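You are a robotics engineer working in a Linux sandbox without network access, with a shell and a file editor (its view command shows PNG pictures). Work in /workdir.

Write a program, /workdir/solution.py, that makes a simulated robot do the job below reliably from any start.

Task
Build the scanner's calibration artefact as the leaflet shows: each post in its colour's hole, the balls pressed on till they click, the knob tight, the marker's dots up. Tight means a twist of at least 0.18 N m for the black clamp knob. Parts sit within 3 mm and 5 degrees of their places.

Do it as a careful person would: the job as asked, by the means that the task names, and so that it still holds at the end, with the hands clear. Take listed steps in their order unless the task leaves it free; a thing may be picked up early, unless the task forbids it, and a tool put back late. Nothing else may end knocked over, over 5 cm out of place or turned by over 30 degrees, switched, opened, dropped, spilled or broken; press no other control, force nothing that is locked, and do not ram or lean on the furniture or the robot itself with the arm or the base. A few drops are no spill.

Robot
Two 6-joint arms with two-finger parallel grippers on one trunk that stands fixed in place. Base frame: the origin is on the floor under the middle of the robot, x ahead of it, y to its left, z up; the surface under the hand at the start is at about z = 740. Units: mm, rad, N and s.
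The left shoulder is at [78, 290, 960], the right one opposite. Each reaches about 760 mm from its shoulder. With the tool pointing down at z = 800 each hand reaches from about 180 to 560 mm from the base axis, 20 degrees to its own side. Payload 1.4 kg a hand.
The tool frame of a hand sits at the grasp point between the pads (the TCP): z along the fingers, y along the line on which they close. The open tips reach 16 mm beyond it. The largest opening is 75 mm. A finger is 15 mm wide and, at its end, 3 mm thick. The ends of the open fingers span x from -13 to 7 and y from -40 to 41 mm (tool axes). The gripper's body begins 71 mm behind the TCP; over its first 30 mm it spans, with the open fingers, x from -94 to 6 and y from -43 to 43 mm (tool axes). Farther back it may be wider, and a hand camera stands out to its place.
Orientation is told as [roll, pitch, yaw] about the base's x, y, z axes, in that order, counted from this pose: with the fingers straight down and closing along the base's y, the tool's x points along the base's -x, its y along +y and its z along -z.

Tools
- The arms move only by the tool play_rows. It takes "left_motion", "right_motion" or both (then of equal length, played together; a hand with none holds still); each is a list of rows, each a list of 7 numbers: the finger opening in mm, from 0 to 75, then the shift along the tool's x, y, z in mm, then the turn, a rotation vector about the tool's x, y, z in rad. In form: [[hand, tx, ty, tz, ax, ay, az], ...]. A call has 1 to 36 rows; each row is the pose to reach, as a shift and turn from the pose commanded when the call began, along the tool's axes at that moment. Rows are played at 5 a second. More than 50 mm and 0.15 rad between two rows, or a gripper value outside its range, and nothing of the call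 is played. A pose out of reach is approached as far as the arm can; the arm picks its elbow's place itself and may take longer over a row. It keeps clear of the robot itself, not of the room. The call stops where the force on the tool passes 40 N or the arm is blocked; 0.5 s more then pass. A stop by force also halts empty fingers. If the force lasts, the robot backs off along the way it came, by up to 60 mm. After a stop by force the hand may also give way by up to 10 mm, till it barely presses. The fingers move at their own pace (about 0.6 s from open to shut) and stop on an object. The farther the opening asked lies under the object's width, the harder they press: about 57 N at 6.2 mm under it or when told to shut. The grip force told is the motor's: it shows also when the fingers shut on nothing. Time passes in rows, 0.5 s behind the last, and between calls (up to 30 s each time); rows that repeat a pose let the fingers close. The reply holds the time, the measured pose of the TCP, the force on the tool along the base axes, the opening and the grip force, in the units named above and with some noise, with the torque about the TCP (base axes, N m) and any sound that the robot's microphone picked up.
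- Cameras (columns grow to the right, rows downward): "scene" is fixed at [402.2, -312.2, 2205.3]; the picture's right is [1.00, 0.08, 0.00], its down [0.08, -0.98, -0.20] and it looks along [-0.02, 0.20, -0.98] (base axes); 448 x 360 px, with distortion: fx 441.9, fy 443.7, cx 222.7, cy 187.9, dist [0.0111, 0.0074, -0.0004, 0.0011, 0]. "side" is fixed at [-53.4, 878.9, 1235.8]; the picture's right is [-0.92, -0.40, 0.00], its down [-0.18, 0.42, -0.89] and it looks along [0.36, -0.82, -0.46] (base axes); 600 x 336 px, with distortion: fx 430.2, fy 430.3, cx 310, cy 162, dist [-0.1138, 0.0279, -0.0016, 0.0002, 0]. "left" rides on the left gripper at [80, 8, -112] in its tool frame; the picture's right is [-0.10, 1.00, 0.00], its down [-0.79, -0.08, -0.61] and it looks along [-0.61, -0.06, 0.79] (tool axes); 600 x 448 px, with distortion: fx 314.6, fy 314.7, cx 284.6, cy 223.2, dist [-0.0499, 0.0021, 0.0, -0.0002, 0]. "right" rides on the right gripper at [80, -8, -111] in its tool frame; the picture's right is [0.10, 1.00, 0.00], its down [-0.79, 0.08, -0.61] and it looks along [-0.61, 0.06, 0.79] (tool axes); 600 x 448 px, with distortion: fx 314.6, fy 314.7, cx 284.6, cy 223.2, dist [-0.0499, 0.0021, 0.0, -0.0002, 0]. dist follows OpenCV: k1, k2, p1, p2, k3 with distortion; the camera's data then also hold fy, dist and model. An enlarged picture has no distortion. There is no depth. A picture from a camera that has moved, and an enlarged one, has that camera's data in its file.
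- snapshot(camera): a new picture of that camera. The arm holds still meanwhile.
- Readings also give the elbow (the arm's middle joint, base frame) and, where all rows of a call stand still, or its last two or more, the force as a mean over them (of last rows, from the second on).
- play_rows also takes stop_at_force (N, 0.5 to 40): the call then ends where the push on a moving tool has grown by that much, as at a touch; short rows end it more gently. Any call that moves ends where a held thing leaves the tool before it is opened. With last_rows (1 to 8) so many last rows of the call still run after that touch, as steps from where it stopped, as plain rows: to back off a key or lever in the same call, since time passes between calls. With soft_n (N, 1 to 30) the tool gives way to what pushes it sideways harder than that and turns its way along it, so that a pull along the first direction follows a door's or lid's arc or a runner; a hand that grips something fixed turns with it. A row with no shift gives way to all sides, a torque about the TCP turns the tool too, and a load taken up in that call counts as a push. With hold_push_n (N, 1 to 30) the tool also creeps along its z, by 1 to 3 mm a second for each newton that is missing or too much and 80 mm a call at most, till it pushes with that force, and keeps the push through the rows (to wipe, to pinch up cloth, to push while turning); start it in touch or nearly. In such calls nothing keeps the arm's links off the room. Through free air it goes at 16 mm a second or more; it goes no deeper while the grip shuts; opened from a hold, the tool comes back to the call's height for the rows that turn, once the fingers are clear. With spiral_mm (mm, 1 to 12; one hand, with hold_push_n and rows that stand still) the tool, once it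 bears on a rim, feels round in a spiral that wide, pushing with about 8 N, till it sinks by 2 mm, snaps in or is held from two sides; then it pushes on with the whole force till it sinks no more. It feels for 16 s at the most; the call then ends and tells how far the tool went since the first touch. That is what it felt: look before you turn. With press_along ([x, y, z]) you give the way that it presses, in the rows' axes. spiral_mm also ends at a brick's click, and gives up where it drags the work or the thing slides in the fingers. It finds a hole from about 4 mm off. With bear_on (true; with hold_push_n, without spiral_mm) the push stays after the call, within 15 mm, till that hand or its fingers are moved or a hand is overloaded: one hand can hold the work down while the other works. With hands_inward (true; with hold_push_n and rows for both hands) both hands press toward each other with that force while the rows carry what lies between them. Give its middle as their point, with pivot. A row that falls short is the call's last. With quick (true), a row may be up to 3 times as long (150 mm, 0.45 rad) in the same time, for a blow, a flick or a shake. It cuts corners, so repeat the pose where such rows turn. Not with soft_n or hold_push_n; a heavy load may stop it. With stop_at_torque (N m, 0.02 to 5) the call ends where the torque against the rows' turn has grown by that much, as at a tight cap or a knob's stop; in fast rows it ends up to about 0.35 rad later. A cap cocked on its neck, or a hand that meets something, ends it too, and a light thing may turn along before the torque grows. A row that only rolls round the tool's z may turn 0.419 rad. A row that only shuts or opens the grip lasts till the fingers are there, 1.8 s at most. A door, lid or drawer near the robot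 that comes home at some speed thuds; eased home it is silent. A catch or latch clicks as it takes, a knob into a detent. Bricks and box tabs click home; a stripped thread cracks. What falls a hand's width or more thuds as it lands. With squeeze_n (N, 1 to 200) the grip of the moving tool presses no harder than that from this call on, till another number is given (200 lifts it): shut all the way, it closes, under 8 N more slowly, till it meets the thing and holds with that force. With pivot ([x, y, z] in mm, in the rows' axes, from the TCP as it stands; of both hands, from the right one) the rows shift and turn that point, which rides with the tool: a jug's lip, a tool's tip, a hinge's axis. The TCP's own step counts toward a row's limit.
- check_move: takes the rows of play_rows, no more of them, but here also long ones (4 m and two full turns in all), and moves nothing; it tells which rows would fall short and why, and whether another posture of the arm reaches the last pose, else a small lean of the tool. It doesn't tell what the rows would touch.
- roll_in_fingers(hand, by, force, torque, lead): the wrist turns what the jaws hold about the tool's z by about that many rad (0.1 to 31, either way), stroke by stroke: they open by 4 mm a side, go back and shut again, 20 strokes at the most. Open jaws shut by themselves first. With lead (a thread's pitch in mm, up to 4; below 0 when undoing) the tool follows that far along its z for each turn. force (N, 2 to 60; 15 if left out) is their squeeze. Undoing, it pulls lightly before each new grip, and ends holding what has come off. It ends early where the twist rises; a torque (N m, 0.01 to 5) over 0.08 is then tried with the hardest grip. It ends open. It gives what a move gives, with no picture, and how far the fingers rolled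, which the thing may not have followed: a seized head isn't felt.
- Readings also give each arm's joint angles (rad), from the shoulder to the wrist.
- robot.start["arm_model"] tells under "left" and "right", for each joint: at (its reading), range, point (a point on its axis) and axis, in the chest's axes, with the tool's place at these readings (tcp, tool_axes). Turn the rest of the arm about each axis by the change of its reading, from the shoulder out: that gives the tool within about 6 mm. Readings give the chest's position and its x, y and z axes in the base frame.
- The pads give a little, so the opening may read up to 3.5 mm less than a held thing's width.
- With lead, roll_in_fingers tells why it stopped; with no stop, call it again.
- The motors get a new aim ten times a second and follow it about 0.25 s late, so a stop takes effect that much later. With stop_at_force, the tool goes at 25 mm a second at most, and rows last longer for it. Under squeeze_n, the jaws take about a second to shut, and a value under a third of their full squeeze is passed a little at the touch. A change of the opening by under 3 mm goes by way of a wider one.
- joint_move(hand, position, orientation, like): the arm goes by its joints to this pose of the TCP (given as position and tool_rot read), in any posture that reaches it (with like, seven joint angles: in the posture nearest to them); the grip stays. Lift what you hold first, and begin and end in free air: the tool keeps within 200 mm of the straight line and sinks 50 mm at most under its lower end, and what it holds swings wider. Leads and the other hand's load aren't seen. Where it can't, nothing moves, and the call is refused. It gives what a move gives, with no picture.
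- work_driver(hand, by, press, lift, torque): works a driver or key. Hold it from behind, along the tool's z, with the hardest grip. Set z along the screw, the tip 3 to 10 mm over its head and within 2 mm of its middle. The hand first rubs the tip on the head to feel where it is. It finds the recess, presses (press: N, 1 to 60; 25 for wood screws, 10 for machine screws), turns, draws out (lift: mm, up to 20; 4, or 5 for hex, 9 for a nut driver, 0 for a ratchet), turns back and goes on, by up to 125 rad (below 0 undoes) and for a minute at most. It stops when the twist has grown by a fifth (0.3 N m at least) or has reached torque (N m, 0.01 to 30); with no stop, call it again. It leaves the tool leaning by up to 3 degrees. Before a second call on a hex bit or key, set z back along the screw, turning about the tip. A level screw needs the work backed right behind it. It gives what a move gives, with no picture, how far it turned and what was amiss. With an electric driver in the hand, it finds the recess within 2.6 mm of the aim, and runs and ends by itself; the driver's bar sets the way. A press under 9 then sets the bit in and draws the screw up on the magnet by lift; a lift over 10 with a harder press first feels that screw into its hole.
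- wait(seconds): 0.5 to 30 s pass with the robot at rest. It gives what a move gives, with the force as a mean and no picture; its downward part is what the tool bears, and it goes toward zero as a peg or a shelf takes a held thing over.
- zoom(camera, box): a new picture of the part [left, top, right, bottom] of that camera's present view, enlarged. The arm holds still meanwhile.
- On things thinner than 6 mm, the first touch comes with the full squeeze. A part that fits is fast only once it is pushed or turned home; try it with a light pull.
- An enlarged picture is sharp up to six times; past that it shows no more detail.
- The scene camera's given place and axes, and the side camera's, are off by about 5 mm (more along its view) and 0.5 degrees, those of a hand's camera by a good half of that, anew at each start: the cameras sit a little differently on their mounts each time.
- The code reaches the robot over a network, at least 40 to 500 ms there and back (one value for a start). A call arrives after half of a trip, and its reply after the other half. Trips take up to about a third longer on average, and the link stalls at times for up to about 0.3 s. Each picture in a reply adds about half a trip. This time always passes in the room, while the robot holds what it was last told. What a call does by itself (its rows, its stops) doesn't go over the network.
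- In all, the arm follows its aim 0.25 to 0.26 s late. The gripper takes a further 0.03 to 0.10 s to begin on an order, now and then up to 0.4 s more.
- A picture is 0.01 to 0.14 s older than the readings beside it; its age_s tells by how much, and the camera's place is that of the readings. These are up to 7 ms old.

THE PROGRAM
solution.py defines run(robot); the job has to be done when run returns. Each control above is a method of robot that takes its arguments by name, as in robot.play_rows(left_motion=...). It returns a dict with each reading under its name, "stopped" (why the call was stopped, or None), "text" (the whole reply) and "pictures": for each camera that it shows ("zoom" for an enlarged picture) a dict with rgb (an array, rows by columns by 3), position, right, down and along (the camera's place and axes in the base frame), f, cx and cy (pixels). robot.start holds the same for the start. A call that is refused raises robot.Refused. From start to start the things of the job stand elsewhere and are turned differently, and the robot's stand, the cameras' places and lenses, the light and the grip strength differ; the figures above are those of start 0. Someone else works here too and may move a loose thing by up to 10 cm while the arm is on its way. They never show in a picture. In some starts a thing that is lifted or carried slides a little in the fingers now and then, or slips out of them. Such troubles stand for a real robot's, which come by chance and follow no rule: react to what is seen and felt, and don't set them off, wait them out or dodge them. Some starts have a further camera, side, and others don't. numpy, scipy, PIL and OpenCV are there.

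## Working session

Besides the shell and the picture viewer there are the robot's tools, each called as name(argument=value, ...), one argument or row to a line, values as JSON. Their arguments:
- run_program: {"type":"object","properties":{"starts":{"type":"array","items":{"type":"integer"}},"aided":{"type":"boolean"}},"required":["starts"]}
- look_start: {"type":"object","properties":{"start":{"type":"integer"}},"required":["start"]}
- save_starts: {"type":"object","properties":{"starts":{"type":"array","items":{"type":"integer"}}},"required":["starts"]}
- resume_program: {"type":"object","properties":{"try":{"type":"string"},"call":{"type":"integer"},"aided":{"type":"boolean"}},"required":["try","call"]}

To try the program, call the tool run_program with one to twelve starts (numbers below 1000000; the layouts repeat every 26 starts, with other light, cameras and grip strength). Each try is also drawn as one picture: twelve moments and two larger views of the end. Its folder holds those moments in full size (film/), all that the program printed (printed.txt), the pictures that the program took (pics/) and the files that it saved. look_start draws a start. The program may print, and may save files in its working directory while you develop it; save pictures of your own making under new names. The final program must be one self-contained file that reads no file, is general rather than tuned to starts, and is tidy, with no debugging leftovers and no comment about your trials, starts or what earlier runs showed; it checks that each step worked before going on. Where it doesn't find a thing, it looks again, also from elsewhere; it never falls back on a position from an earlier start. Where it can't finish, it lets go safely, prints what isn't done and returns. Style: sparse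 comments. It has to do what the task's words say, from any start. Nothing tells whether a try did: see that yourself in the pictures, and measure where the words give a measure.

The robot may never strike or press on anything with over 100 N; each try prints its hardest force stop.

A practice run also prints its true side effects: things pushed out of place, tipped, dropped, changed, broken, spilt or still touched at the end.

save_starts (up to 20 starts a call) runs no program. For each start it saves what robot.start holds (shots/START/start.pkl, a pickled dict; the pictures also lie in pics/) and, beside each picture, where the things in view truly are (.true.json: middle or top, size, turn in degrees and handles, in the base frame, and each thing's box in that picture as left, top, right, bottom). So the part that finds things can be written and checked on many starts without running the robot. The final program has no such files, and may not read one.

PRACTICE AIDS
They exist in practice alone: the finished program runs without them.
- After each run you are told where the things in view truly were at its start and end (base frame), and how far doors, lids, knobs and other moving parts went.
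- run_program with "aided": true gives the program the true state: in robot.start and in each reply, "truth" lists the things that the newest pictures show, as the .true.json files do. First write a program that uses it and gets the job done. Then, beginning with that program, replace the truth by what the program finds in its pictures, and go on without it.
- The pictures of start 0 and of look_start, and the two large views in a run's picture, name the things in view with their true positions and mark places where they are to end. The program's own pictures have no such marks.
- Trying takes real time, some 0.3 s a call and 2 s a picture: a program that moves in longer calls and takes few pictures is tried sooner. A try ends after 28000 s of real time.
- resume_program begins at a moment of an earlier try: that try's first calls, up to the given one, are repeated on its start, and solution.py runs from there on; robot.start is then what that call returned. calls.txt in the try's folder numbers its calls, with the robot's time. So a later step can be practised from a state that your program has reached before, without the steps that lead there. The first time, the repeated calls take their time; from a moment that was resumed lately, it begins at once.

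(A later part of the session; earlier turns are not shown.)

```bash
            rise = np.clip(T[2, 3] - goal[2, 3], 0, 6)
            foot = goal[:3, 3] + rise * UP
            part.T, grasp = pose(foot), pose(foot, rz(first)) @ G
            if norm(grasp[:3, 3] - arm.T[:3, 3]) > 3.5 and arm.close_in(grasp, False) > 8:
                raise Trouble("the fingers do not get round the knob")
            arm.squeeze(0.0)
            if abs(arm.width - part_width("knob")) > 4:
                raise Trouble("the fingers missed the knob")
            stopped = sweep(first, last, 3.0, stop_at_torque=TIGHT)
            now = (first + last) / 2 + wrap(heading(arm.T @ inv(G)) - (first + last) / 2)
            note("stroke", np.degrees(first - now), np.degrees(turned), arm.reply[arm.hand + "_torque"], stopped)  # dev
            turned += max(first - now, 0.3)
            stops = stops + 1 if "torque" in (stopped or "") and rise < 3 else 0
            if stops > 1 and first - now < 0.6:
                self.let_go(arm, "knob")
                part.T = goal
                return arm
            arm.relax()
            arm.squeeze(50)
            sweep(now, first, 0.0)
        raise Trouble("the knob does not get tight")

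    # The job

    def place(self, step, enough):
        """Take a part to its place and let it go, or else to a rest on its way there."""
        goal = None
        if not self.held:
            move = self.fetch(step, enough)
            goal = step.goal(self.base.T, move.part.T)
            if move.target is not None or not step.engaged(goal, move.part.T):
                goal = None
                self.lift()
            if move.target is not None:
                return self.put_down(move.target)
        arm, part = self.holder, self.held
        if goal is None:
            stances = (self.stance(self.base.T @ step.T, LEANS.get(step.kind, 0.25), care) for care in (1.0, 0.3, -0.6))
            T = next((T for T in stances if T is not None), None) if part.kind == step.kind else None
            if T is None:
                return self.put_down()
            self.travel(arm, shifted(T, (step.entry + 24) * UP) @ inv(self.H))
        try:
            self.seat(step, goal)
        except Trouble:
            if self.held and not self.snapped(step):
                raise
        part.T = arm.T @ self.H if self.held else step.goal(self.base.T, part.T)
        self.placed = part
        self.let_go(arm, part.kind)

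    def build(self, step, enough):
        if not self.placed:
            self.place(step, enough)
        part = self.placed
        if part:
            self.confirm(self.tighten(step, part) if step.kind == "knob" else self.holder, step, part)
            self.loose, self.placed = [t for t in self.loose if t is not part], None
            self.built.append(step)

    def withdraw(self):
        """Lift the hands off whatever they are at."""
        for arm in self.arms:
            if not arm.parked:
                arm.relax()
                if not (self.held and self.holder is arm):
                    arm.squeeze(min(75, max(arm.grip, arm.width + 14)))
                if arm.T[2, 3] < 930:
                    arm.glide(shifted(arm.T, 45 * UP))

    def recover(self, trouble, again):
        self.withdraw()
        self.check_hold()
        if isinstance(trouble, Lost):
            self.park()
            self.survey()
        elif self.held and again:
            self.put_down()

    def prepare(self):
        for arm in self.arms:
            arm.play([PARK] * 3)
        for _ in range(3):
            self.park()
            self.survey()
            if all([self.calibrate(arm) for arm in self.arms]):
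                return
        raise Trouble("the hands' cameras do not find the base")

    def finish(self, step):
        trouble, count = None, 0
        for arm in self.arms:
            arm.barred = []
        for attempt in range(20):
            try:
                if trouble:
                    self.recover(trouble, count % 2 == 0)
                trouble = None
                self.build(step, 10 + 4 * (attempt - count))
            except (Trouble, self.robot.Refused) as error:
                trouble, count = error, count + 1
                note("TROUBLE", repr(error), tru(step.kind))  # dev
                save(self, f"trouble{DEV['robot'].n}", trouble=repr(error))  # dev
            if step in self.built:
                return
        raise Trouble(f"gave up on the {step.kind}: {trouble}")

    def close(self):
        """Put down what is held and take the hands away."""
        for action in (self.withdraw, self.check_hold, lambda: self.held and self.put_down(), self.park):
            try:
                action()
            except (Trouble, self.robot.Refused) as error:
                print("While clearing away:", error)
E
cat > src/z_run.py <<'E'


def run(robot):
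    robot = Counted(robot)  # dev
    job = Job(robot)
    try:
        job.prepare()
        save(job, "cal")  # dev
        for step in STEPS:
            if not dev_step(job, step): continue  # dev
            job.finish(step)
    except (Trouble, robot.Refused) as error:
        print("Stopped:", error)
    except Cap:  # dev
        return print("CAPPED after", len(job.built))  # dev
    finally:  # dev
        dump()  # dev
    job.close()
    left = [step.kind for step in STEPS if step not in job.built]
    print("Not done: " + ", ".join(left) if left else "The artefact is built.")
E
grep -h "found" runs/024_start*/notes.txt | awk '$1=="[16]"||$1=="[15]"||$1=="[14]"||$1=="[13]"||$1=="[12]"||$1=="[11]"||$1=="[10]"||$1=="[9]"||$1=="[17]"||$1=="[18]"||$1=="[19]"' | grep -o "found [a-z ]*\|(0\.[0-9]*" | tr -d '\n(' | sed 's/found/\n/g; s/0\./ ./g' | sort | tr '\n' ';' | cut -c1-2500; cat t10.py | head -30
```

```text
; ball  .51 .4 .38 .36 .34 .13; ball  .67 .48 .47 .43 .42 .12; ball  .72 .53 .52 .5 .42 .23; ball  .74 .68 .63 .46 .4 .17; ball  .77 .74 .5 .46 .42 .15; ball  .81 .54 .52 .46 .46 .12; blue post  .18 .07; blue post  .22 .06; blue post  .26 .07; blue post  .44 .17; blue post  .45 .2; blue post  .52 .2; green block  .67 .15; green block  .7 .18; green block  .74 .2; green block  .75 .21; green block  .75 .21; green block  .82 .22; grey block  .48 .2; grey block  .51 .22; grey block  .52 .21; grey block  .55 .23; grey block  .6 .24; grey block  .63 .25; knob  .53 .17; knob  .65 .19; knob  .67 .15; knob  .68 .17; knob  .69 .33; knob  .7 .23; marker  .4 .16; marker  .49 .11; marker  .51 .18; marker  .58 .21; marker  .72 .16; marker  .75 .55; orange block  .66 .24; orange block  .67 .19; orange block  .67 .24; orange block  .69 .28; orange block  .82 .28; orange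 block  .84 .26; red post  .49 .49 .15; red post  .52 .5 .26; red post  .53 .47 .2; red post  .54 .49 .23; red post  .55 .55 .18; red post  .58 .55 .34; yellow post  .59 .56 .21; yellow post  .59 .58 .27; yellow post  .6 .59 .28; yellow post  .66 .65 .27; yellow post  .69 .56 .21; yellow post  .7 .61 .19;
exec(open('L.py').read())
import time
from collections import Counter
NAMES = {'artefact base': 'base', 'long post': 'blue post', 'medium post': 'yellow post', 'short post': 'red post', 'large step block': 'grey block',
         'medium step block': 'orange block', 'small step block': 'green block', 'dot marker block': 'marker', 'reference ball': 'ball', 'black clamp knob': 'knob'}
def one(n):
    p=sv(n); known=[]; t0=time.time(); out=[]
    for kind,c in [('leaflet',1),('beige tray',1),('blue tray',1),('base',1)]+list(Counter(PARTS).items()):
        f=find(p,kind,c,known,RESTS['post'] if kind=='red post' else None)
        known+=[t for s,t in f[:c]]
        out.append(kind[:3]+' '+'/'.join('%.0f'%(100*s) for s,t in f[:c])+'(%.0f)'%(100*f[c][0] if len(f)>c else 0))
    pickle.dump([(t.kind,t.T) for t in known],open(f'sv/found{n}.pkl','wb'))
    err=[]
    for t in p.truth:
        c=min((k for k in known if k.kind==NAMES[t['name']]),key=lambda k:norm(k.middle[:2]-t['centre'][:2])); err.append([*t['centre'][:2],*(c.middle[:2]-t['centre'][:2]),np.degrees(angle(c.T[:3,2],UP))-t['tilt']])
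    err=np.array(err); b=err[0]; A=np.c_[np.r_[np.tile([1,0],(16,1)),np.tile([0,1],(16,1))],np.r_[-err[:,1],err[:,0]]]; y=np.r_[err[:,2],err[:,3]]; x=np.linalg.lstsq(A,y,rcond=None)[0]; r=np.hypot(*(y-A@x).reshape(2,-1))
    return f"{n} {time.time()-t0:.0f}s "+' '.join(out)+f"\n    shift {b[2:4]} yaw {np.degrees(x[2]):.1f} res max {r.max():.1f} ({p.truth[r.argmax()]['name']}) mean {r.mean():.1f} tilt errs {[(t['name'],round(e)) for t,e in zip(p.truth,err[:,4]) if abs(e)>3]}"
if __name__=='__main__':
    from multiprocessing import Pool
    cv2.setNumThreads(1)
    with Pool(2) as P:
        for s in P.imap(one,[int(a) for a in sys.argv[1:]] or SV): print(s,flush=True)
```

```bash
cd /workdir && cat lib.txt && cat build.sh && wc -l src/*.py
```

```text
a_geom.py c_cam.py d_shape.py e_kit.py f_fit.py g_arm.py h_world.py i_find.py j_plan.py k_job.py x_dev.py
#!/bin/sh
cd /workdir/src; cat "$@" > ../solution.py; cd ..; python3 -m py_compile solution.py
   158 src/a_geom.py
    44 src/b_arm0.py
    36 src/c_cam.py
   152 src/d_shape.py
    38 src/e1.py
    19 src/e10.py
    30 src/e11.py
    54 src/e12.py
    49 src/e13.py
    16 src/e14.py
    22 src/e15.py
    17 src/e16.py
    12 src/e17.py
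    36 src/e18.py
    24 src/e19.py
    25 src/e2.py
    25 src/e20.py
    40 src/e21.py
    35 src/e3.py
    31 src/e4.py
    25 src/e5.py
    85 src/e6.py
    20 src/e7.py
    21 src/e8.py
    21 src/e9.py
   106 src/e_kit.py
   193 src/f_fit.py
   213 src/g_arm.py
   150 src/h_world.py
   173 src/i_find.py
   201 src/j_plan.py
   695 src/k_job.py
    67 src/x_dev.py
    20 src/z_run.py
  2853 total
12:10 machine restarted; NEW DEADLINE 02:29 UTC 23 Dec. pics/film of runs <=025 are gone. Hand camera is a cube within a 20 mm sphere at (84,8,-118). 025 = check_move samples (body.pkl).
```

```bash
cd /workdir && cat src/a_geom.py src/c_cam.py src/d_shape.py
```

```text
import collections
import functools
import itertools

import cv2
import numpy as np
from scipy import ndimage, optimize
from scipy.spatial import ConvexHull
from scipy.spatial.transform import Rotation

HANDS = ("left", "right")
UP = np.array([0.0, 0.0, 1.0])
DOWN = np.diag([-1.0, 1.0, -1.0])


def unit(v):
    v = np.asarray(v, float)
    return v / np.maximum(np.linalg.norm(v, axis=-1, keepdims=True), 1e-12)


def norm(v):
    return float(np.linalg.norm(v))


def wrap(a, period=2 * np.pi):
    return (a + period / 2) % period - period / 2


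def turn(v):
    return cv2.Rodrigues(np.asarray(v, float))[0]


def turn_of(R):
    return Rotation.from_matrix(R[:3, :3]).as_rotvec()


def about(axis, a):
    """The rotation by an angle, or by each of several, about the x, y or z axis."""
    R, i, j = np.zeros(np.shape(a) + (3, 3)), (axis + 1) % 3, (axis + 2) % 3
    R[..., axis, axis] = 1
    R[..., i, i] = R[..., j, j] = np.cos(a)
    R[..., j, i], R[..., i, j] = np.sin(a), -np.sin(a)
    return R


rx, ry, rz = (functools.partial(about, axis) for axis in range(3))


def pose(p=(0, 0, 0), R=np.eye(3)):
    T = np.zeros(np.broadcast_shapes(np.shape(p)[:-1], R.shape[:-2]) + (4, 4))
    T[..., :3, :3], T[..., :3, 3], T[..., 3, 3] = R, p, 1
    return T


def inv(T):
    return pose(-T[:3, :3].T @ T[:3, 3], T[:3, :3].T)


def apply(T, P):
    if T.ndim > 2:
        return P @ T[:, :3, :3].transpose(0, 2, 1) + T[:, None, :3, 3]
    return np.asarray(P, float) @ T[:3, :3].T + T[:3, 3]


def shifted(T, d):
    return pose(T[..., :3, 3] + d, T[..., :3, :3])


def twist(x):
    return pose(x[:3], turn(x[3:6]))


def gap(A, B):
    """Shift and turn from A to B, along A's axes."""
    D = inv(A) @ B
    return np.r_[D[:3, 3], turn_of(D)]


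def between(A, B, t):
    return A @ twist(gap(A, B) * t)


def swing(a, b):
    """The least rotation that takes direction a to b."""
    a, b = unit(a), unit(b)
    c = np.cross(a, b)
    if norm(c) < 1e-9:
        return np.eye(3) if a @ b > 0 else turn(np.pi * unit(np.cross(a, [0.6, 0.8, 0.1])))
    return turn(unit(c) * np.arctan2(norm(c), a @ b))


def angle(a, b):
    return float(np.arccos(np.clip(unit(a) @ unit(b), -1, 1)))


def heading(T):
    return float(np.arctan2(T[1, 0], T[0, 0]))


def tool_axes(yaw, lean=0.0, side=0.0):
    """Fingers down, leaning forward by lean about their closing line."""
    return rz(yaw) @ ry(-lean) @ rx(side) @ DOWN


# Arm: yaw, three pitch joints, a sideways joint and a roll.

SIDE = {"left": 1.0, "right": -1.0}
UPPER, FORE, FORE_BEND, WRIST = 264.0, 252.24, 0.2402, 74.0
WRIST_IN_TOOL = np.array([-44.0, 0.0, -166.3])
Q_LOW = np.array([-2.583, -1.536, 0.36, -1.536, 0.035, -2.059])
Q_HIGH = np.array([3.019, 2.059, 3.054, 1.536, 3.107, 2.059])


def arm_frames(hand, q):
    """Points and axes of the six joints, and the tool's pose."""
    s, q = SIDE[hand], np.transpose(q)
    R = rz(-s * q[0])
    foot = np.broadcast_to([60.0, 300.0 * s, 960.0], R.shape[:-1])
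    shoulder = foot + 20 * R[..., 0]
    elbow = shoulder + R @ ry(q[1]) @ [0, 0, UPPER]
    knuckle = elbow + R @ ry(q[1] + q[2] - FORE_BEND) @ [0, 0, FORE]
    R4 = R @ ry(q[1] + q[2] + q[3] - np.pi)
    wrist = knuckle - WRIST * R4[..., 2]
    R5 = R4 @ rx(s * (q[4] - np.pi / 2))
    tool = R5 @ rz(s * q[5]) @ DOWN
    points = np.array([foot, shoulder, elbow, knuckle, wrist, wrist])
    axes = np.array([-s * R[..., 2], R[..., 1], R[..., 1], R[..., 1], s * R4[..., 0], s * R5[..., 2]])
    return points, axes, pose(wrist - tool @ WRIST_IN_TOOL, tool)


def fk(hand, q):
    return arm_frames(hand, q)[2]


def ik(hand, T, offset=0.0):
    """Joint readings for one pose or a stack of poses, and their margin to the joints' ends."""
    s = SIDE[hand]
    R = T[..., :3, :3]
    w = T[..., :3, 3] + R @ WRIST_IN_TOOL - [60.0, 300.0 * s, 960.0]
    yaw = np.arctan2(w[..., 1], w[..., 0])
    c, n = np.cos(yaw)[..., None], np.sin(yaw)[..., None]
    M = R @ DOWN
    row0, row1 = c * M[..., 0, :] + n * M[..., 1, :], c * M[..., 1, :] - n * M[..., 0, :]
    pitch = np.arctan2(row0[..., 2], M[..., 2, 2])
    side = -np.arcsin(np.clip(row1[..., 2], -1, 1))
    roll = np.arctan2(row1[..., 0], row1[..., 1])
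    dr = np.hypot(w[..., 0], w[..., 1]) + WRIST * np.sin(pitch) - 20
    dz = w[..., 2] + WRIST * np.cos(pitch)
    cosine = (dr ** 2 + dz ** 2 - UPPER ** 2 - FORE ** 2) / (2 * UPPER * FORE)
    full = np.arccos(np.clip(cosine, -1, 1))
    bend = np.maximum(full, 0.25)
    q1 = np.arctan2(dr, dz) - np.arctan2(FORE * np.sin(bend), UPPER + FORE * np.cos(bend))
    q2 = bend + FORE_BEND
    q = np.stack([-s * yaw, q1, q2, pitch + np.pi - q1 - q2, s * side + np.pi / 2, s * roll], -1) - offset
    room = np.minimum(q - Q_LOW, Q_HIGH - q)
    bend = np.minimum(full, q[..., 2] - FORE_BEND)
    room[..., 2] = np.minimum((bend - 0.3) / 2 - np.maximum(cosine - 1, 0), room[..., 2])
    return q, room.min(-1)


class View:
    """A picture with its lens; points are given in the camera's own axes."""

    def __init__(self, data):
        self.rgb = np.ascontiguousarray(data["rgb"])
        self.f = np.array([data["f"], data.get("fy", data["f"])], float)
        self.c = np.array([data["cx"], data["cy"]], float)
        self.dist = np.array(data.get("dist", np.zeros(5)), float)
        self.T = pose(data["position"], Rotation.from_matrix(
            np.array([data["right"], data["down"], data["along"]]).T).as_matrix())
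        self.size = np.array(self.rgb.shape[1::-1])

    def pixel(self, P):
        P = np.asarray(P, float)
        n = np.clip(P[..., :2] / np.maximum(P[..., 2:], 1e-3), -2.0, 2.0)
        if self.dist.any():
            k1, k2, p1, p2, k3 = self.dist
            x, y = n[..., 0], n[..., 1]
            r = x * x + y * y
            g = 1 + r * (k1 + r * (k2 + r * k3))
            n = np.stack([x * g + 2 * p1 * x * y + p2 * (r + 2 * x * x),
                          y * g + p1 * (r + 2 * y * y) + 2 * p2 * x * y], -1)
        return n * self.f + self.c

    def ray(self, uv):
        uv = np.asarray(uv, float)
        d = np.concatenate([(uv - self.c) / self.f, np.ones(uv.shape[:-1] + (1,))], -1)
        if self.dist.any():
            for _ in range(6):
                d[..., :2] += (uv - self.pixel(d)) / self.f
        return d

    def inside(self, uv, edge=0.0):
        return ((uv >= edge) & (uv <= self.size - 1 - edge)).all(-1)


def steps(a, b, step):
    n = max(2, int(round(norm(np.subtract(b, a)) / step)))
    return np.linspace(a, b, 2 * n + 1)[1::2]


class Hull:
    def __init__(self, corners, colour=None, lines=()):
        self.corners, self.colour, self.ends = np.array(corners, float), colour, lines
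        self.planes = np.unique(ConvexHull(self.corners).equations.round(5), axis=0)
        self.lines = [(self.corners[i], self.corners[j]) for i, j in lines]

    def moved(self, d):
        return Hull(self.corners + d, self.colour, self.ends)

    def distance(self, P):
        return (P @ self.planes[:, :3].T + self.planes[:, 3]).max(-1)

    def cut(self, eye, rays, grow=0.0):
        return clip_rays(self.planes, eye, rays, grow)

    def outline(self, eye, step):
        runs = [(steps(a, b, step), unit(b - a)) for a, b in self.lines]
        return [(P, np.broadcast_to(d, P.shape)) for P, d in runs]

    def skin(self):
        return np.vstack([self.corners] + [steps(a, b, 8.0) for a, b in self.lines])


class Rod:
    """An upright cylinder; edges names its drawn edges: bottom, side, top."""

    def __init__(self, radius, low, high, colour=None, at=(0, 0), edges="bst"):
        self.radius, self.low, self.high, self.colour, self.edges = radius, low, high, colour, edges
        self.at = np.array([*at, 0.0])
        self.planes = np.array([[0, 0, -1.0, low], [0, 0, 1.0, -high]])

    def moved(self, d):
        return Rod(self.radius, self.low + d[2], self.high + d[2], self.colour, (self.at + d)[:2], self.edges)

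    def distance(self, P):
        d = np.linalg.norm((P - self.at)[..., :2], axis=-1) - self.radius
        return np.maximum(d, np.maximum(self.low - P[..., 2], P[..., 2] - self.high))

    def cut(self, eye, rays, grow=0.0):
        a, b = clip_rays(self.planes, eye, rays, grow)
        c, d = clip_round((eye - self.at)[:2], rays[:, :2], self.radius + grow)
        return np.maximum(a, c), np.minimum(b, d)

    def outline(self, eye, step):
        runs = [circle(self.at + z * UP, UP, self.radius, step)
                for z, name in ((self.low, "b"), (self.high, "t")) if name in self.edges]
        e = (eye - self.at)[:2]
        if "s" in self.edges and norm(e) > 1.2 * self.radius:
            for s in (-1, 1):
                a = np.arctan2(e[1], e[0]) + s * np.arccos(self.radius / norm(e))
                foot = self.at + self.radius * np.array([np.cos(a), np.sin(a), 0])
                P = steps(foot + self.low * UP, foot + self.high * UP, step)
                runs.append((P, np.broadcast_to(UP, P.shape)))
        return runs

    def skin(self):
        levels = np.linspace(self.low, self.high, 2 + int((self.high - self.low) / 8))
        return np.vstack([circle(self.at + z * UP, UP, self.radius, 6.0, 8)[0] for z in levels])


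class Globe:
    def __init__(self, radius, at, colour=None):
        self.radius, self.at, self.colour = radius, np.array(at, float), colour

    def moved(self, d):
        return Globe(self.radius, self.at + d, self.colour)

    def distance(self, P):
        return np.linalg.norm(P - self.at, axis=-1) - self.radius

    def cut(self, eye, rays, grow=0.0):
        return clip_round(eye - self.at, rays, self.radius + grow)

    def outline(self, eye, step):
        e = eye - self.at
        k = (self.radius / norm(e)) ** 2
        return [circle(self.at + k * e, e, self.radius * np.sqrt(1 - k), step)]

    def skin(self):
        return self.at + self.radius * directions(70)


def directions(count):
    z, a = np.linspace(-1, 1, count), np.pi * (3 - np.sqrt(5)) * np.arange(count)
    return np.c_[np.sqrt(1 - z * z) * np.cos(a), np.sqrt(1 - z * z) * np.sin(a), z]


def circle(at, axis, radius, step, least=12):
    a = np.linspace(0, 2 * np.pi, max(least, int(2 * np.pi * radius / step)), endpoint=False)[:, None]
    u, v = swing(UP, axis).T[:2]
    return at + radius * (np.cos(a) * u + np.sin(a) * v), np.cos(a) * v - np.sin(a) * u


def clip_rays(planes, eye, rays, grow):
    speed = rays @ planes[:, :3].T
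    speed[np.abs(speed) < 1e-9] = 1e-9
    t = (grow - planes[:, :3] @ eye - planes[:, 3]) / speed
    return np.where(speed < 0, t, -np.inf).max(1), np.where(speed > 0, t, np.inf).min(1)


def clip_round(eye, rays, radius):
    a, b = (rays * rays).sum(1) + 1e-12, rays @ eye
    root = b * b - a * (eye @ eye - radius ** 2)
    half = np.sqrt(np.maximum(root, 0))
    return np.where(root > 0, (-b - half) / a, np.inf), (-b + half) / a


def box(low, high, colour=None, edges="bst"):
    corners = list(itertools.product(*zip(low, high)))
    lines = {"b": [(0, 2), (2, 6), (6, 4), (4, 0)], "s": [(0, 1), (2, 3), (4, 5), (6, 7)],
             "t": [(1, 3), (3, 7), (7, 5), (5, 1)]}
    return Hull(corners, colour, [line for name in edges for line in lines[name]])


def disc(radius, z, colour, at):
    return Rod(radius, z - 0.5, z, colour, at, "t")


class Shape:
    def __init__(self, solids, middle=0.0):
        self.solids, self.middle = solids, middle * UP
        self.skin = np.vstack([s.skin() for s in solids])
        self.reach = np.linalg.norm(self.skin - self.middle, axis=1).max()

    def distance(self, P):
        return np.min([s.distance(P) for s in self.solids], 0)

    def first_hit(self, eye, P, grow=0.0):
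        """Where the rays to P first meet the shape (1 is at P), and on which solid."""
        cuts = [s.cut(eye, P - eye, grow) for s in self.solids]
        t = np.array([np.where((a < b) & (b > 0), a, np.inf) for a, b in cuts])
        return t.min(0), t.argmin(0)

    def colours(self, eye, P):
        t, solid = self.first_hit(eye, P)
        return t, np.where(np.isfinite(t), np.array([s.colour or "" for s in self.solids])[solid], "")

    def edges(self, eye, step):
        """Edge points seen from eye, the way across each, and the colours on its two sides."""
        runs = [run for s in self.solids for run in s.outline(eye, step)]
        P, along = np.vstack([r[0] for r in runs]), np.vstack([r[1] for r in runs])
        across = np.cross(along, unit(P - eye))
        keep = (self.first_hit(eye, P, -0.2)[0] > 1) & (np.linalg.norm(across, axis=1) > 0.25)
        P, along, across = P[keep], along[keep], unit(across[keep])
        return P, along, across, [self.colours(eye, P + s * across)[1] for s in (-0.6, 0.6)]
```

```bash
cd /workdir && cat src/e_kit.py src/f_fit.py
```

```text
# The kit, in mm. A part's origin is the middle of its underside, the base's the middle of its top.

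TABLE_Z, PLATE, TRAY = 740.0, 22.0, 8.0
HOLES = (("red", (-57.0, 0.0)), ("red", (-12.0, -52.0)), ("yellow", (-22.0, 52.0)),
         ("yellow", (-92.0, -52.0)), ("blue", (-92.0, 52.0)))
STUD, PIN, FRAME = (50.0, 40.0), (74.0, 40.0), (62.0, -40.0)
STUD_TOP, PIN_TOP = 48.0, 35.0
BLOCKS = {"grey": (88.0, 54.0), "orange": (72.0, 44.0), "green": (56.0, 34.0)}
POSTS = {"red": 52.0, "yellow": 74.0, "blue": 96.0}
THICK, SPIGOT, TIP = 12.0, 13.0, 9.0
BALL_R, BALL_Z, COLLAR = 16.0, 20.0, 8.0


def base_shape(ring=13.5, hole=6.1, outer=28.1, inner=23.0, high=7.0):
    solids = [box((-120, -80, -20), (120, 80, 0), "dark")]
    for colour, at in HOLES:
        solids += [disc(ring, 0.1, colour, at), disc(hole, 0.15, "dark", at)]
    x, y = FRAME
    for k in range(4):
        R = rz(k * np.pi / 2)
        corners = [R @ [u, v * u, z] + [x, y, 0] for z in (0, high) for u in (inner, outer) for v in (-1, 1)]
        solids.append(Hull(corners, None, [(6, 7)]))
    solids += [Rod(2.8, 0, STUD_TOP, None, STUD, ""), Rod(2.9, 0, PIN_TOP, None, PIN, "")]
    return Shape(solids)


def block_shape(colour):
    a, b = np.divide(BLOCKS[colour], 2)
    tint = "pale" if colour == "grey" else colour
    return Shape([box((-a, -b, 0), (a, b, THICK), tint)] +
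                 [disc(3.5, THICK + 0.05, None, (x, 0)) for x in (-12, 12)], THICK / 2)


def post_shape(colour):
    top = POSTS[colour]
    return Shape([Rod(8.0, SPIGOT, top - TIP, colour), Rod(6.0, 0, SPIGOT, edges="s"),
                  Rod(3.5, top - TIP, top - 1, edges="s")], top / 2)


def tray_shape(colour, sockets, pins):
    return Shape([box((-140, -120, 0), (140, 120, TRAY), colour)] +
                 [Rod(11.5, TRAY, TRAY + 12, None, at, "t") for at in sockets] +
                 [Rod(3.5, TRAY, TRAY + 9, None, at, "") for at in pins], TRAY)


def leaflet_shape():
    corners = [ry(np.pi / 6) @ p for p in itertools.product((0, 3), (-210, 210), (0, 297))]
    return Shape([Hull(corners, "pale", [(0, 2), (0, 1), (2, 3), (1, 3)])])


SHAPES = {
    "base": base_shape(),
    "leaflet": leaflet_shape(),
    "beige tray": tray_shape("beige", [(85, 75), (85, 0), (85, -75), (10, 75), (10, 0)], [(10, -75)]),
    "blue tray": tray_shape("sky", [], [(95, 75), (95, 0), (95, -75), (25, 75), (25, 0)]),
    "marker": Shape([box((-22, -22, 0), (22, 22, 22), "pale")] +
                    [disc(4.0, 22.05, None, (12.9 * x, 12.9 * y)) for x in (-1, 0, 1) for y in (-1, 0, 1)], 11),
    "knob": Shape([Rod(12.92, 12.8, 24, "dark", edges="bs"), Rod(12.42, 24, 25, "dark", edges="t"),
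                   Rod(7.0, 2, 12.8, "dark", edges="s"), Rod(8.8, 0, 2, "dark", edges="bs")], 14),
    "ball": Shape([Globe(BALL_R, BALL_Z * UP, "pale"), Rod(COLLAR, 0, 7, edges="bs")], BALL_Z),
    **{colour + " block": block_shape(colour) for colour in BLOCKS},
    **{colour + " post": post_shape(colour) for colour in POSTS},
}


PARTS = ["grey block", "orange block", "green block", "knob", "marker", "red post", "red post",
         "yellow post", "yellow post", "blue post"] + ["ball"] * 5
LYING, OVER = ry(np.pi / 2), ry(np.pi)
RESTS = {"block": [np.eye(3)], "marker": [np.eye(3), LYING, OVER], "knob": [np.eye(3), LYING, OVER],
         "post": [np.eye(3), LYING], "ball": [np.eye(3), ry(np.radians(66))]}


def family(kind):
    return kind.split()[-1]


def is_round(kind):
    return family(kind) in ("post", "ball", "knob")


FINGER = ((16, -7, 1.7), (4, -17.5, 4.1), (-10, -26.6, 6.3), (-28, -38, 13.55), (-43, -49, 19.9))


def finger_piece(width, side, levels, lines):
    return Hull([(x, side * (width / 2 + 0.25 + y), z) for z, front, thick in levels
                 for x in (front, 6) for y in (0, thick)], "dark", lines)


def finger_shape(width):
    return Shape([finger_piece(width, side, pair, [(0, 4), (3, 7)])
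                  for side in (-1, 1) for pair in zip(FINGER, FINGER[1:])])


@functools.lru_cache(None)
def hand_shape(width):
    """The fingers and the gripper's body, in the tool's axes."""
    pieces = [(FINGER[0], FINGER[1], FINGER[2]), (FINGER[2], (-43, -52, 20)), ((-41, -70, 21), (-52, -94, 27), (-71, -94, 27))]
    lines = [(0, 4), (1, 5), (2, 6), (3, 7)]
    return Shape([finger_piece(width, side, levels, lines) for side in (-1, 1) for levels in pieces] +
                 [box((-94, -45, -92), (6, 45, -66), "dark")])


def nominal_mount(hand):
    return pose((80, 8 * SIDE[hand], -111.6), rz(np.radians(90 + 5.6 * SIDE[hand])) @ rx(np.radians(-37.78)))


# Pictures: colours, and fitting a shape's edges to them.

HUES = {"red": -8.0, "orange": -53.0, "yellow": -76.0, "green": -143.0, "blue": 128.0}
TINTS = {"table": (-0.06, -0.075), "pale": (0.0, 0.0), "beige": (0.06, -0.145), "sky": (-0.135, 0.14)}


def ramp(x, low, high):
    return np.clip((x - low) / (high - low), 0, 1)


def chroma(rgb):
    L = np.log(rgb.astype(np.float32) + 8)
    return np.stack([L[..., 0] - L[..., 1], L[..., 2] - L[..., 1]], -1)


def colour_cast(rgb):
    """A camera's colour cast, from the pale green of the table."""
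    px = rgb.reshape(-1, 3)
    c = chroma(px[(px.min(1) > 70) & (px.max(1) < 245)])
    c = c[(c.sum(1) < -0.07) & (c[:, 0] < 0.06)]
    counts, a, b = np.histogram2d(*c.T, bins=60, range=[[-0.4, 0.2], [-0.45, 0.15]])
    i, j = np.unravel_index(ndimage.gaussian_filter(counts, 1.2).argmax(), counts.shape)
    return np.array([a[i], b[j]]) + 0.005 - TINTS["table"]


def colour_map(rgb, cast, gain, name):
    """How much each pixel looks like the named colour, from 0 to 1."""
    c = chroma(rgb) - cast.astype(np.float32)
    strength, level = np.hypot(c[..., 0], c[..., 1]), gain * rgb.mean(-1)
    if name == "dark":
        return ramp(level, 135, 85) * ramp(strength, 0.5, 0.3)
    if name in TINTS:
        off = np.hypot(c[..., 0] - TINTS[name][0], c[..., 1] - TINTS[name][1])
        glare = ramp(rgb.min(-1), 232, 246) * (name == "pale")
        return np.maximum(ramp(level, 55, 95) * ramp(off, 0.09, 0.035), glare)
    off = np.abs(wrap(np.degrees(np.arctan2(c[..., 1], c[..., 0])) - HUES[name], 360.0))
    strength = strength + 0.15 * ramp(level, 105, 85) * (name == "blue")
    return ramp(strength, 0.22, 0.6) * ramp(off, 32, 14) * ramp(rgb.max(-1), 15, 35)


def sample(image, uv):
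    uv = uv.astype(np.float32)
    return cv2.remap(image, uv[..., 0], uv[..., 1], cv2.INTER_LINEAR, borderMode=cv2.BORDER_REPLICATE)


class Picture(View):
    def __init__(self, data, cast):
        super().__init__(data)
        self.cast, self.gain, self.maps = cast, data.get("gain", 1.0), {}
        self.smooth = cv2.GaussianBlur(self.rgb.astype(np.float32), (0, 0), 0.8)
        self.vivid = self.smooth + 3 * cv2.GaussianBlur(self.smooth - self.smooth.mean(-1, keepdims=True), (0, 0), 0.8)

    def colour(self, name):
        if name not in self.maps:
            self.maps[name] = colour_map(self.smooth, self.cast, self.gain, name).astype(np.float32)
        return self.maps[name]

    def cue(self, name):
        """A map that rises toward the named colour; a white thing in shade is still less green than the table."""
        if name != "pale":
            return self.colour(name)
        if "warm" not in self.maps:
            warmth = np.clip(chroma(self.smooth)[..., 0] - self.cast[0], -0.1, 0.03) / 0.07
            self.maps["warm"] = np.float32(0.5 * self.colour(name) + warmth)
        return self.maps["warm"]

    def grain(self):
        """Edge direction at each pixel, as a vector at twice its angle, at most 1 long."""
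        if "grain" not in self.maps:
            gx, gy = (cv2.Sobel(self.vivid, -1, i, 1 - i) / 8 for i in (1, 0))
            v = np.dstack([(gx * gx - gy * gy).mean(-1), 2 * (gx * gy).mean(-1)])
            floor = (1.5 + 0.015 * self.smooth.mean(-1)) ** 2
            self.maps["grain"] = v / (np.linalg.norm(v, axis=-1) + floor)[..., None]
        return self.maps["grain"]


class Trace:
    """The edges of a shape at pose T (camera axes) as a picture should show them."""

    def __init__(self, picture, shape, T, others, pixels=5.0):
        self.picture = picture
        self.scale = picture.f[0] / max(norm(apply(T, shape.middle)), 60.0)
        P, along, across, sides = shape.edges(inv(T)[:3, 3], max(pixels / self.scale, shape.reach / 40))
        Q = apply(T, P)
        keep = picture.inside(picture.pixel(Q), 4) & (Q[:, 2] > 30)
        for other, S in others:
            back = inv(S)
            for s in (-1.2, 1.2):
                keep &= other.first_hit(back[:3, 3], apply(back @ T, P + s * across))[0] > 0.99
        self.P, self.sides = P[keep], [side[keep] for side in sides]
        self.uv = picture.pixel(Q[keep])
        tangent = unit(picture.pixel(apply(T, self.P + 0.1 * along[keep])) - self.uv)
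        normal = tangent[:, ::-1] * [1, -1]
        sign = ((picture.pixel(apply(T, self.P + 0.1 * across[keep])) - self.uv) * normal).sum(1)
        self.normal = normal * np.sign(sign)[:, None]
        self.outer = self.sides[0] != self.sides[1]

    def colour_terms(self):
        for name in set(self.sides[0]) | set(self.sides[1]):
            sign = (self.sides[1] == name) * 1.0 - (self.sides[0] == name)
            if name and sign.any():
                yield name, sign

    def shifts(self, reach):
        """Score of each shift of the whole trace in the picture, and those shifts."""
        stride = max(1.0, reach / 20)
        axis = np.arange(-reach, reach + 0.1, stride)
        grid = np.stack(np.meshgrid(axis, axis), -1).reshape(-1, 2)
        blur = max(stride, 0.7 * self.scale, 1.0)
        pick = slice(None, None, 1 + len(self.uv) // 160)
        uv, n = self.uv[pick, None] + grid, self.normal[pick]
        double = np.c_[n[:, 0] ** 2 - n[:, 1] ** 2, 2 * n[:, 0] * n[:, 1]]
        score = (sample(cv2.GaussianBlur(self.picture.grain(), (0, 0), blur), uv) * double[:, None]).sum((0, 2))
        for name, sign in self.colour_terms():
            image = cv2.GaussianBlur(self.picture.cue(name), (0, 0), blur * 0.7)
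            d = 1.5 * blur * n[:, None]
            score += 0.7 * sign[pick] @ (sample(image, uv + d) - sample(image, uv - d))
        return score / len(n), grid

    def peaks(self, reach, count=4):
        """Offsets and strengths of the best edges found across each point."""
        t = np.arange(-int(reach) - 4, int(reach) + 5.0)
        uv = self.uv[:, None] + t[:, None] * self.normal[:, None]
        line = sample(self.picture.vivid, uv)
        slope = np.sqrt((((line[:, 2:] - line[:, :-2]) / 2) ** 2).mean(-1))[:, 2:-2]
        hint = np.zeros(slope.shape)
        for name, sign in self.colour_terms():
            m = sample(self.picture.cue(name), uv)
            hint += np.maximum(sign[:, None] * (m[:, 6:] - m[:, :-6]), -1.0 * (name != "pale"))
        floor = 1.0 + 0.012 * line.mean(-1)[:, 3:-3]
        strength = slope / (slope + floor) * np.where(self.outer[:, None], 0.55 + 0.45 * np.clip(hint * 1.5, -1, 1), 0.7)
        a, b, c = slope[:, :-2], slope[:, 1:-1], slope[:, 2:]
        strength = np.where((b > a) & (b >= c), strength[:, 1:-1], 0)
        offset = t[4:-4] + 0.5 * (a - c) / np.minimum(a - 2 * b + c, -1e-6)
        best = np.argsort(-strength, 1)[:, :count]
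        return np.take_along_axis(offset, best, 1).clip(-reach - 1, reach + 1), np.take_along_axis(strength, best, 1)


class Fit:
    """The pose of a shape in a camera's axes, drawn from a guess to the edges in its pictures.

    sigma is the guess's doubt (shift and turn, along the shape's axes, about its middle); others hide it.
    """

    def __init__(self, pictures, shape, guess, sigma, others=(), search=0.0):
        self.pictures, self.shape, self.others = pictures, shape, others
        self.middle = pose(shape.middle)
        self.guess, self.T = guess, guess
        self.prior = np.diag(np.asarray(sigma, float) ** -2) if np.ndim(sigma) == 1 else np.linalg.inv(sigma)
        self.support, self.count, self.info = 0.0, 0, self.prior
        if search:
            self.shift(search)
        for reach in (3.0, 1.5, 0.6, 0.0):
            self.settle(reach)

    def shift(self, search):
        trace = Trace(self.pictures[0], self.shape, self.T, self.others)
        if len(trace.P) > 8:
            reach = search * trace.scale
            score, grid = trace.shifts(reach)
            d = grid[np.argmax(score - 0.03 * (grid ** 2).sum(1) / reach ** 2)]
            mid = trace.uv.mean(0)
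            self.T = pose(R=swing(trace.picture.ray(mid), trace.picture.ray(mid + d))) @ self.T

    def moved(self, x):
        return self.T @ self.middle @ twist(x) @ inv(self.middle)

    def settle(self, reach):
        rows = []
        for picture in self.pictures:
            trace = Trace(picture, self.shape, self.T, self.others)
            if len(trace.P) > 3:
                slopes = [((picture.pixel(apply(self.moved(x), trace.P)) - trace.uv) * trace.normal).sum(1) / x.sum()
                          for x in np.diag([0.01] * 3 + [1e-4] * 3)]
                pixels = max(reach * trace.scale, 2.5)
                rows.append((np.array(slopes).T, *trace.peaks(pixels), np.full(len(trace.P), pixels)))
        if not rows:
            self.support, self.count = 0.0, 0
            return
        J, offset, strength, pixels = (np.concatenate(r) for r in zip(*rows))
        away = gap(self.guess @ self.middle, self.T @ self.middle)
        x, each = np.zeros(6), np.arange(len(J))
        for share in (0.8, 0.6, 0.45, 0.35, 0.3, 0.3):
            spread = share * pixels
            weight = strength * np.exp(-0.5 * ((offset - (J @ x)[:, None]) / spread[:, None]) ** 2)
            best = weight.argmax(1)
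            w = weight[each, best] ** 2 / spread ** 2 * 0.5
            self.info = J.T @ (J * w[:, None]) + self.prior
            x = np.linalg.solve(self.info, J.T @ (w * offset[each, best]) - self.prior @ away)
        self.T = self.moved(x)
        self.support, self.count = float(weight[each, best].mean()), len(J)
```

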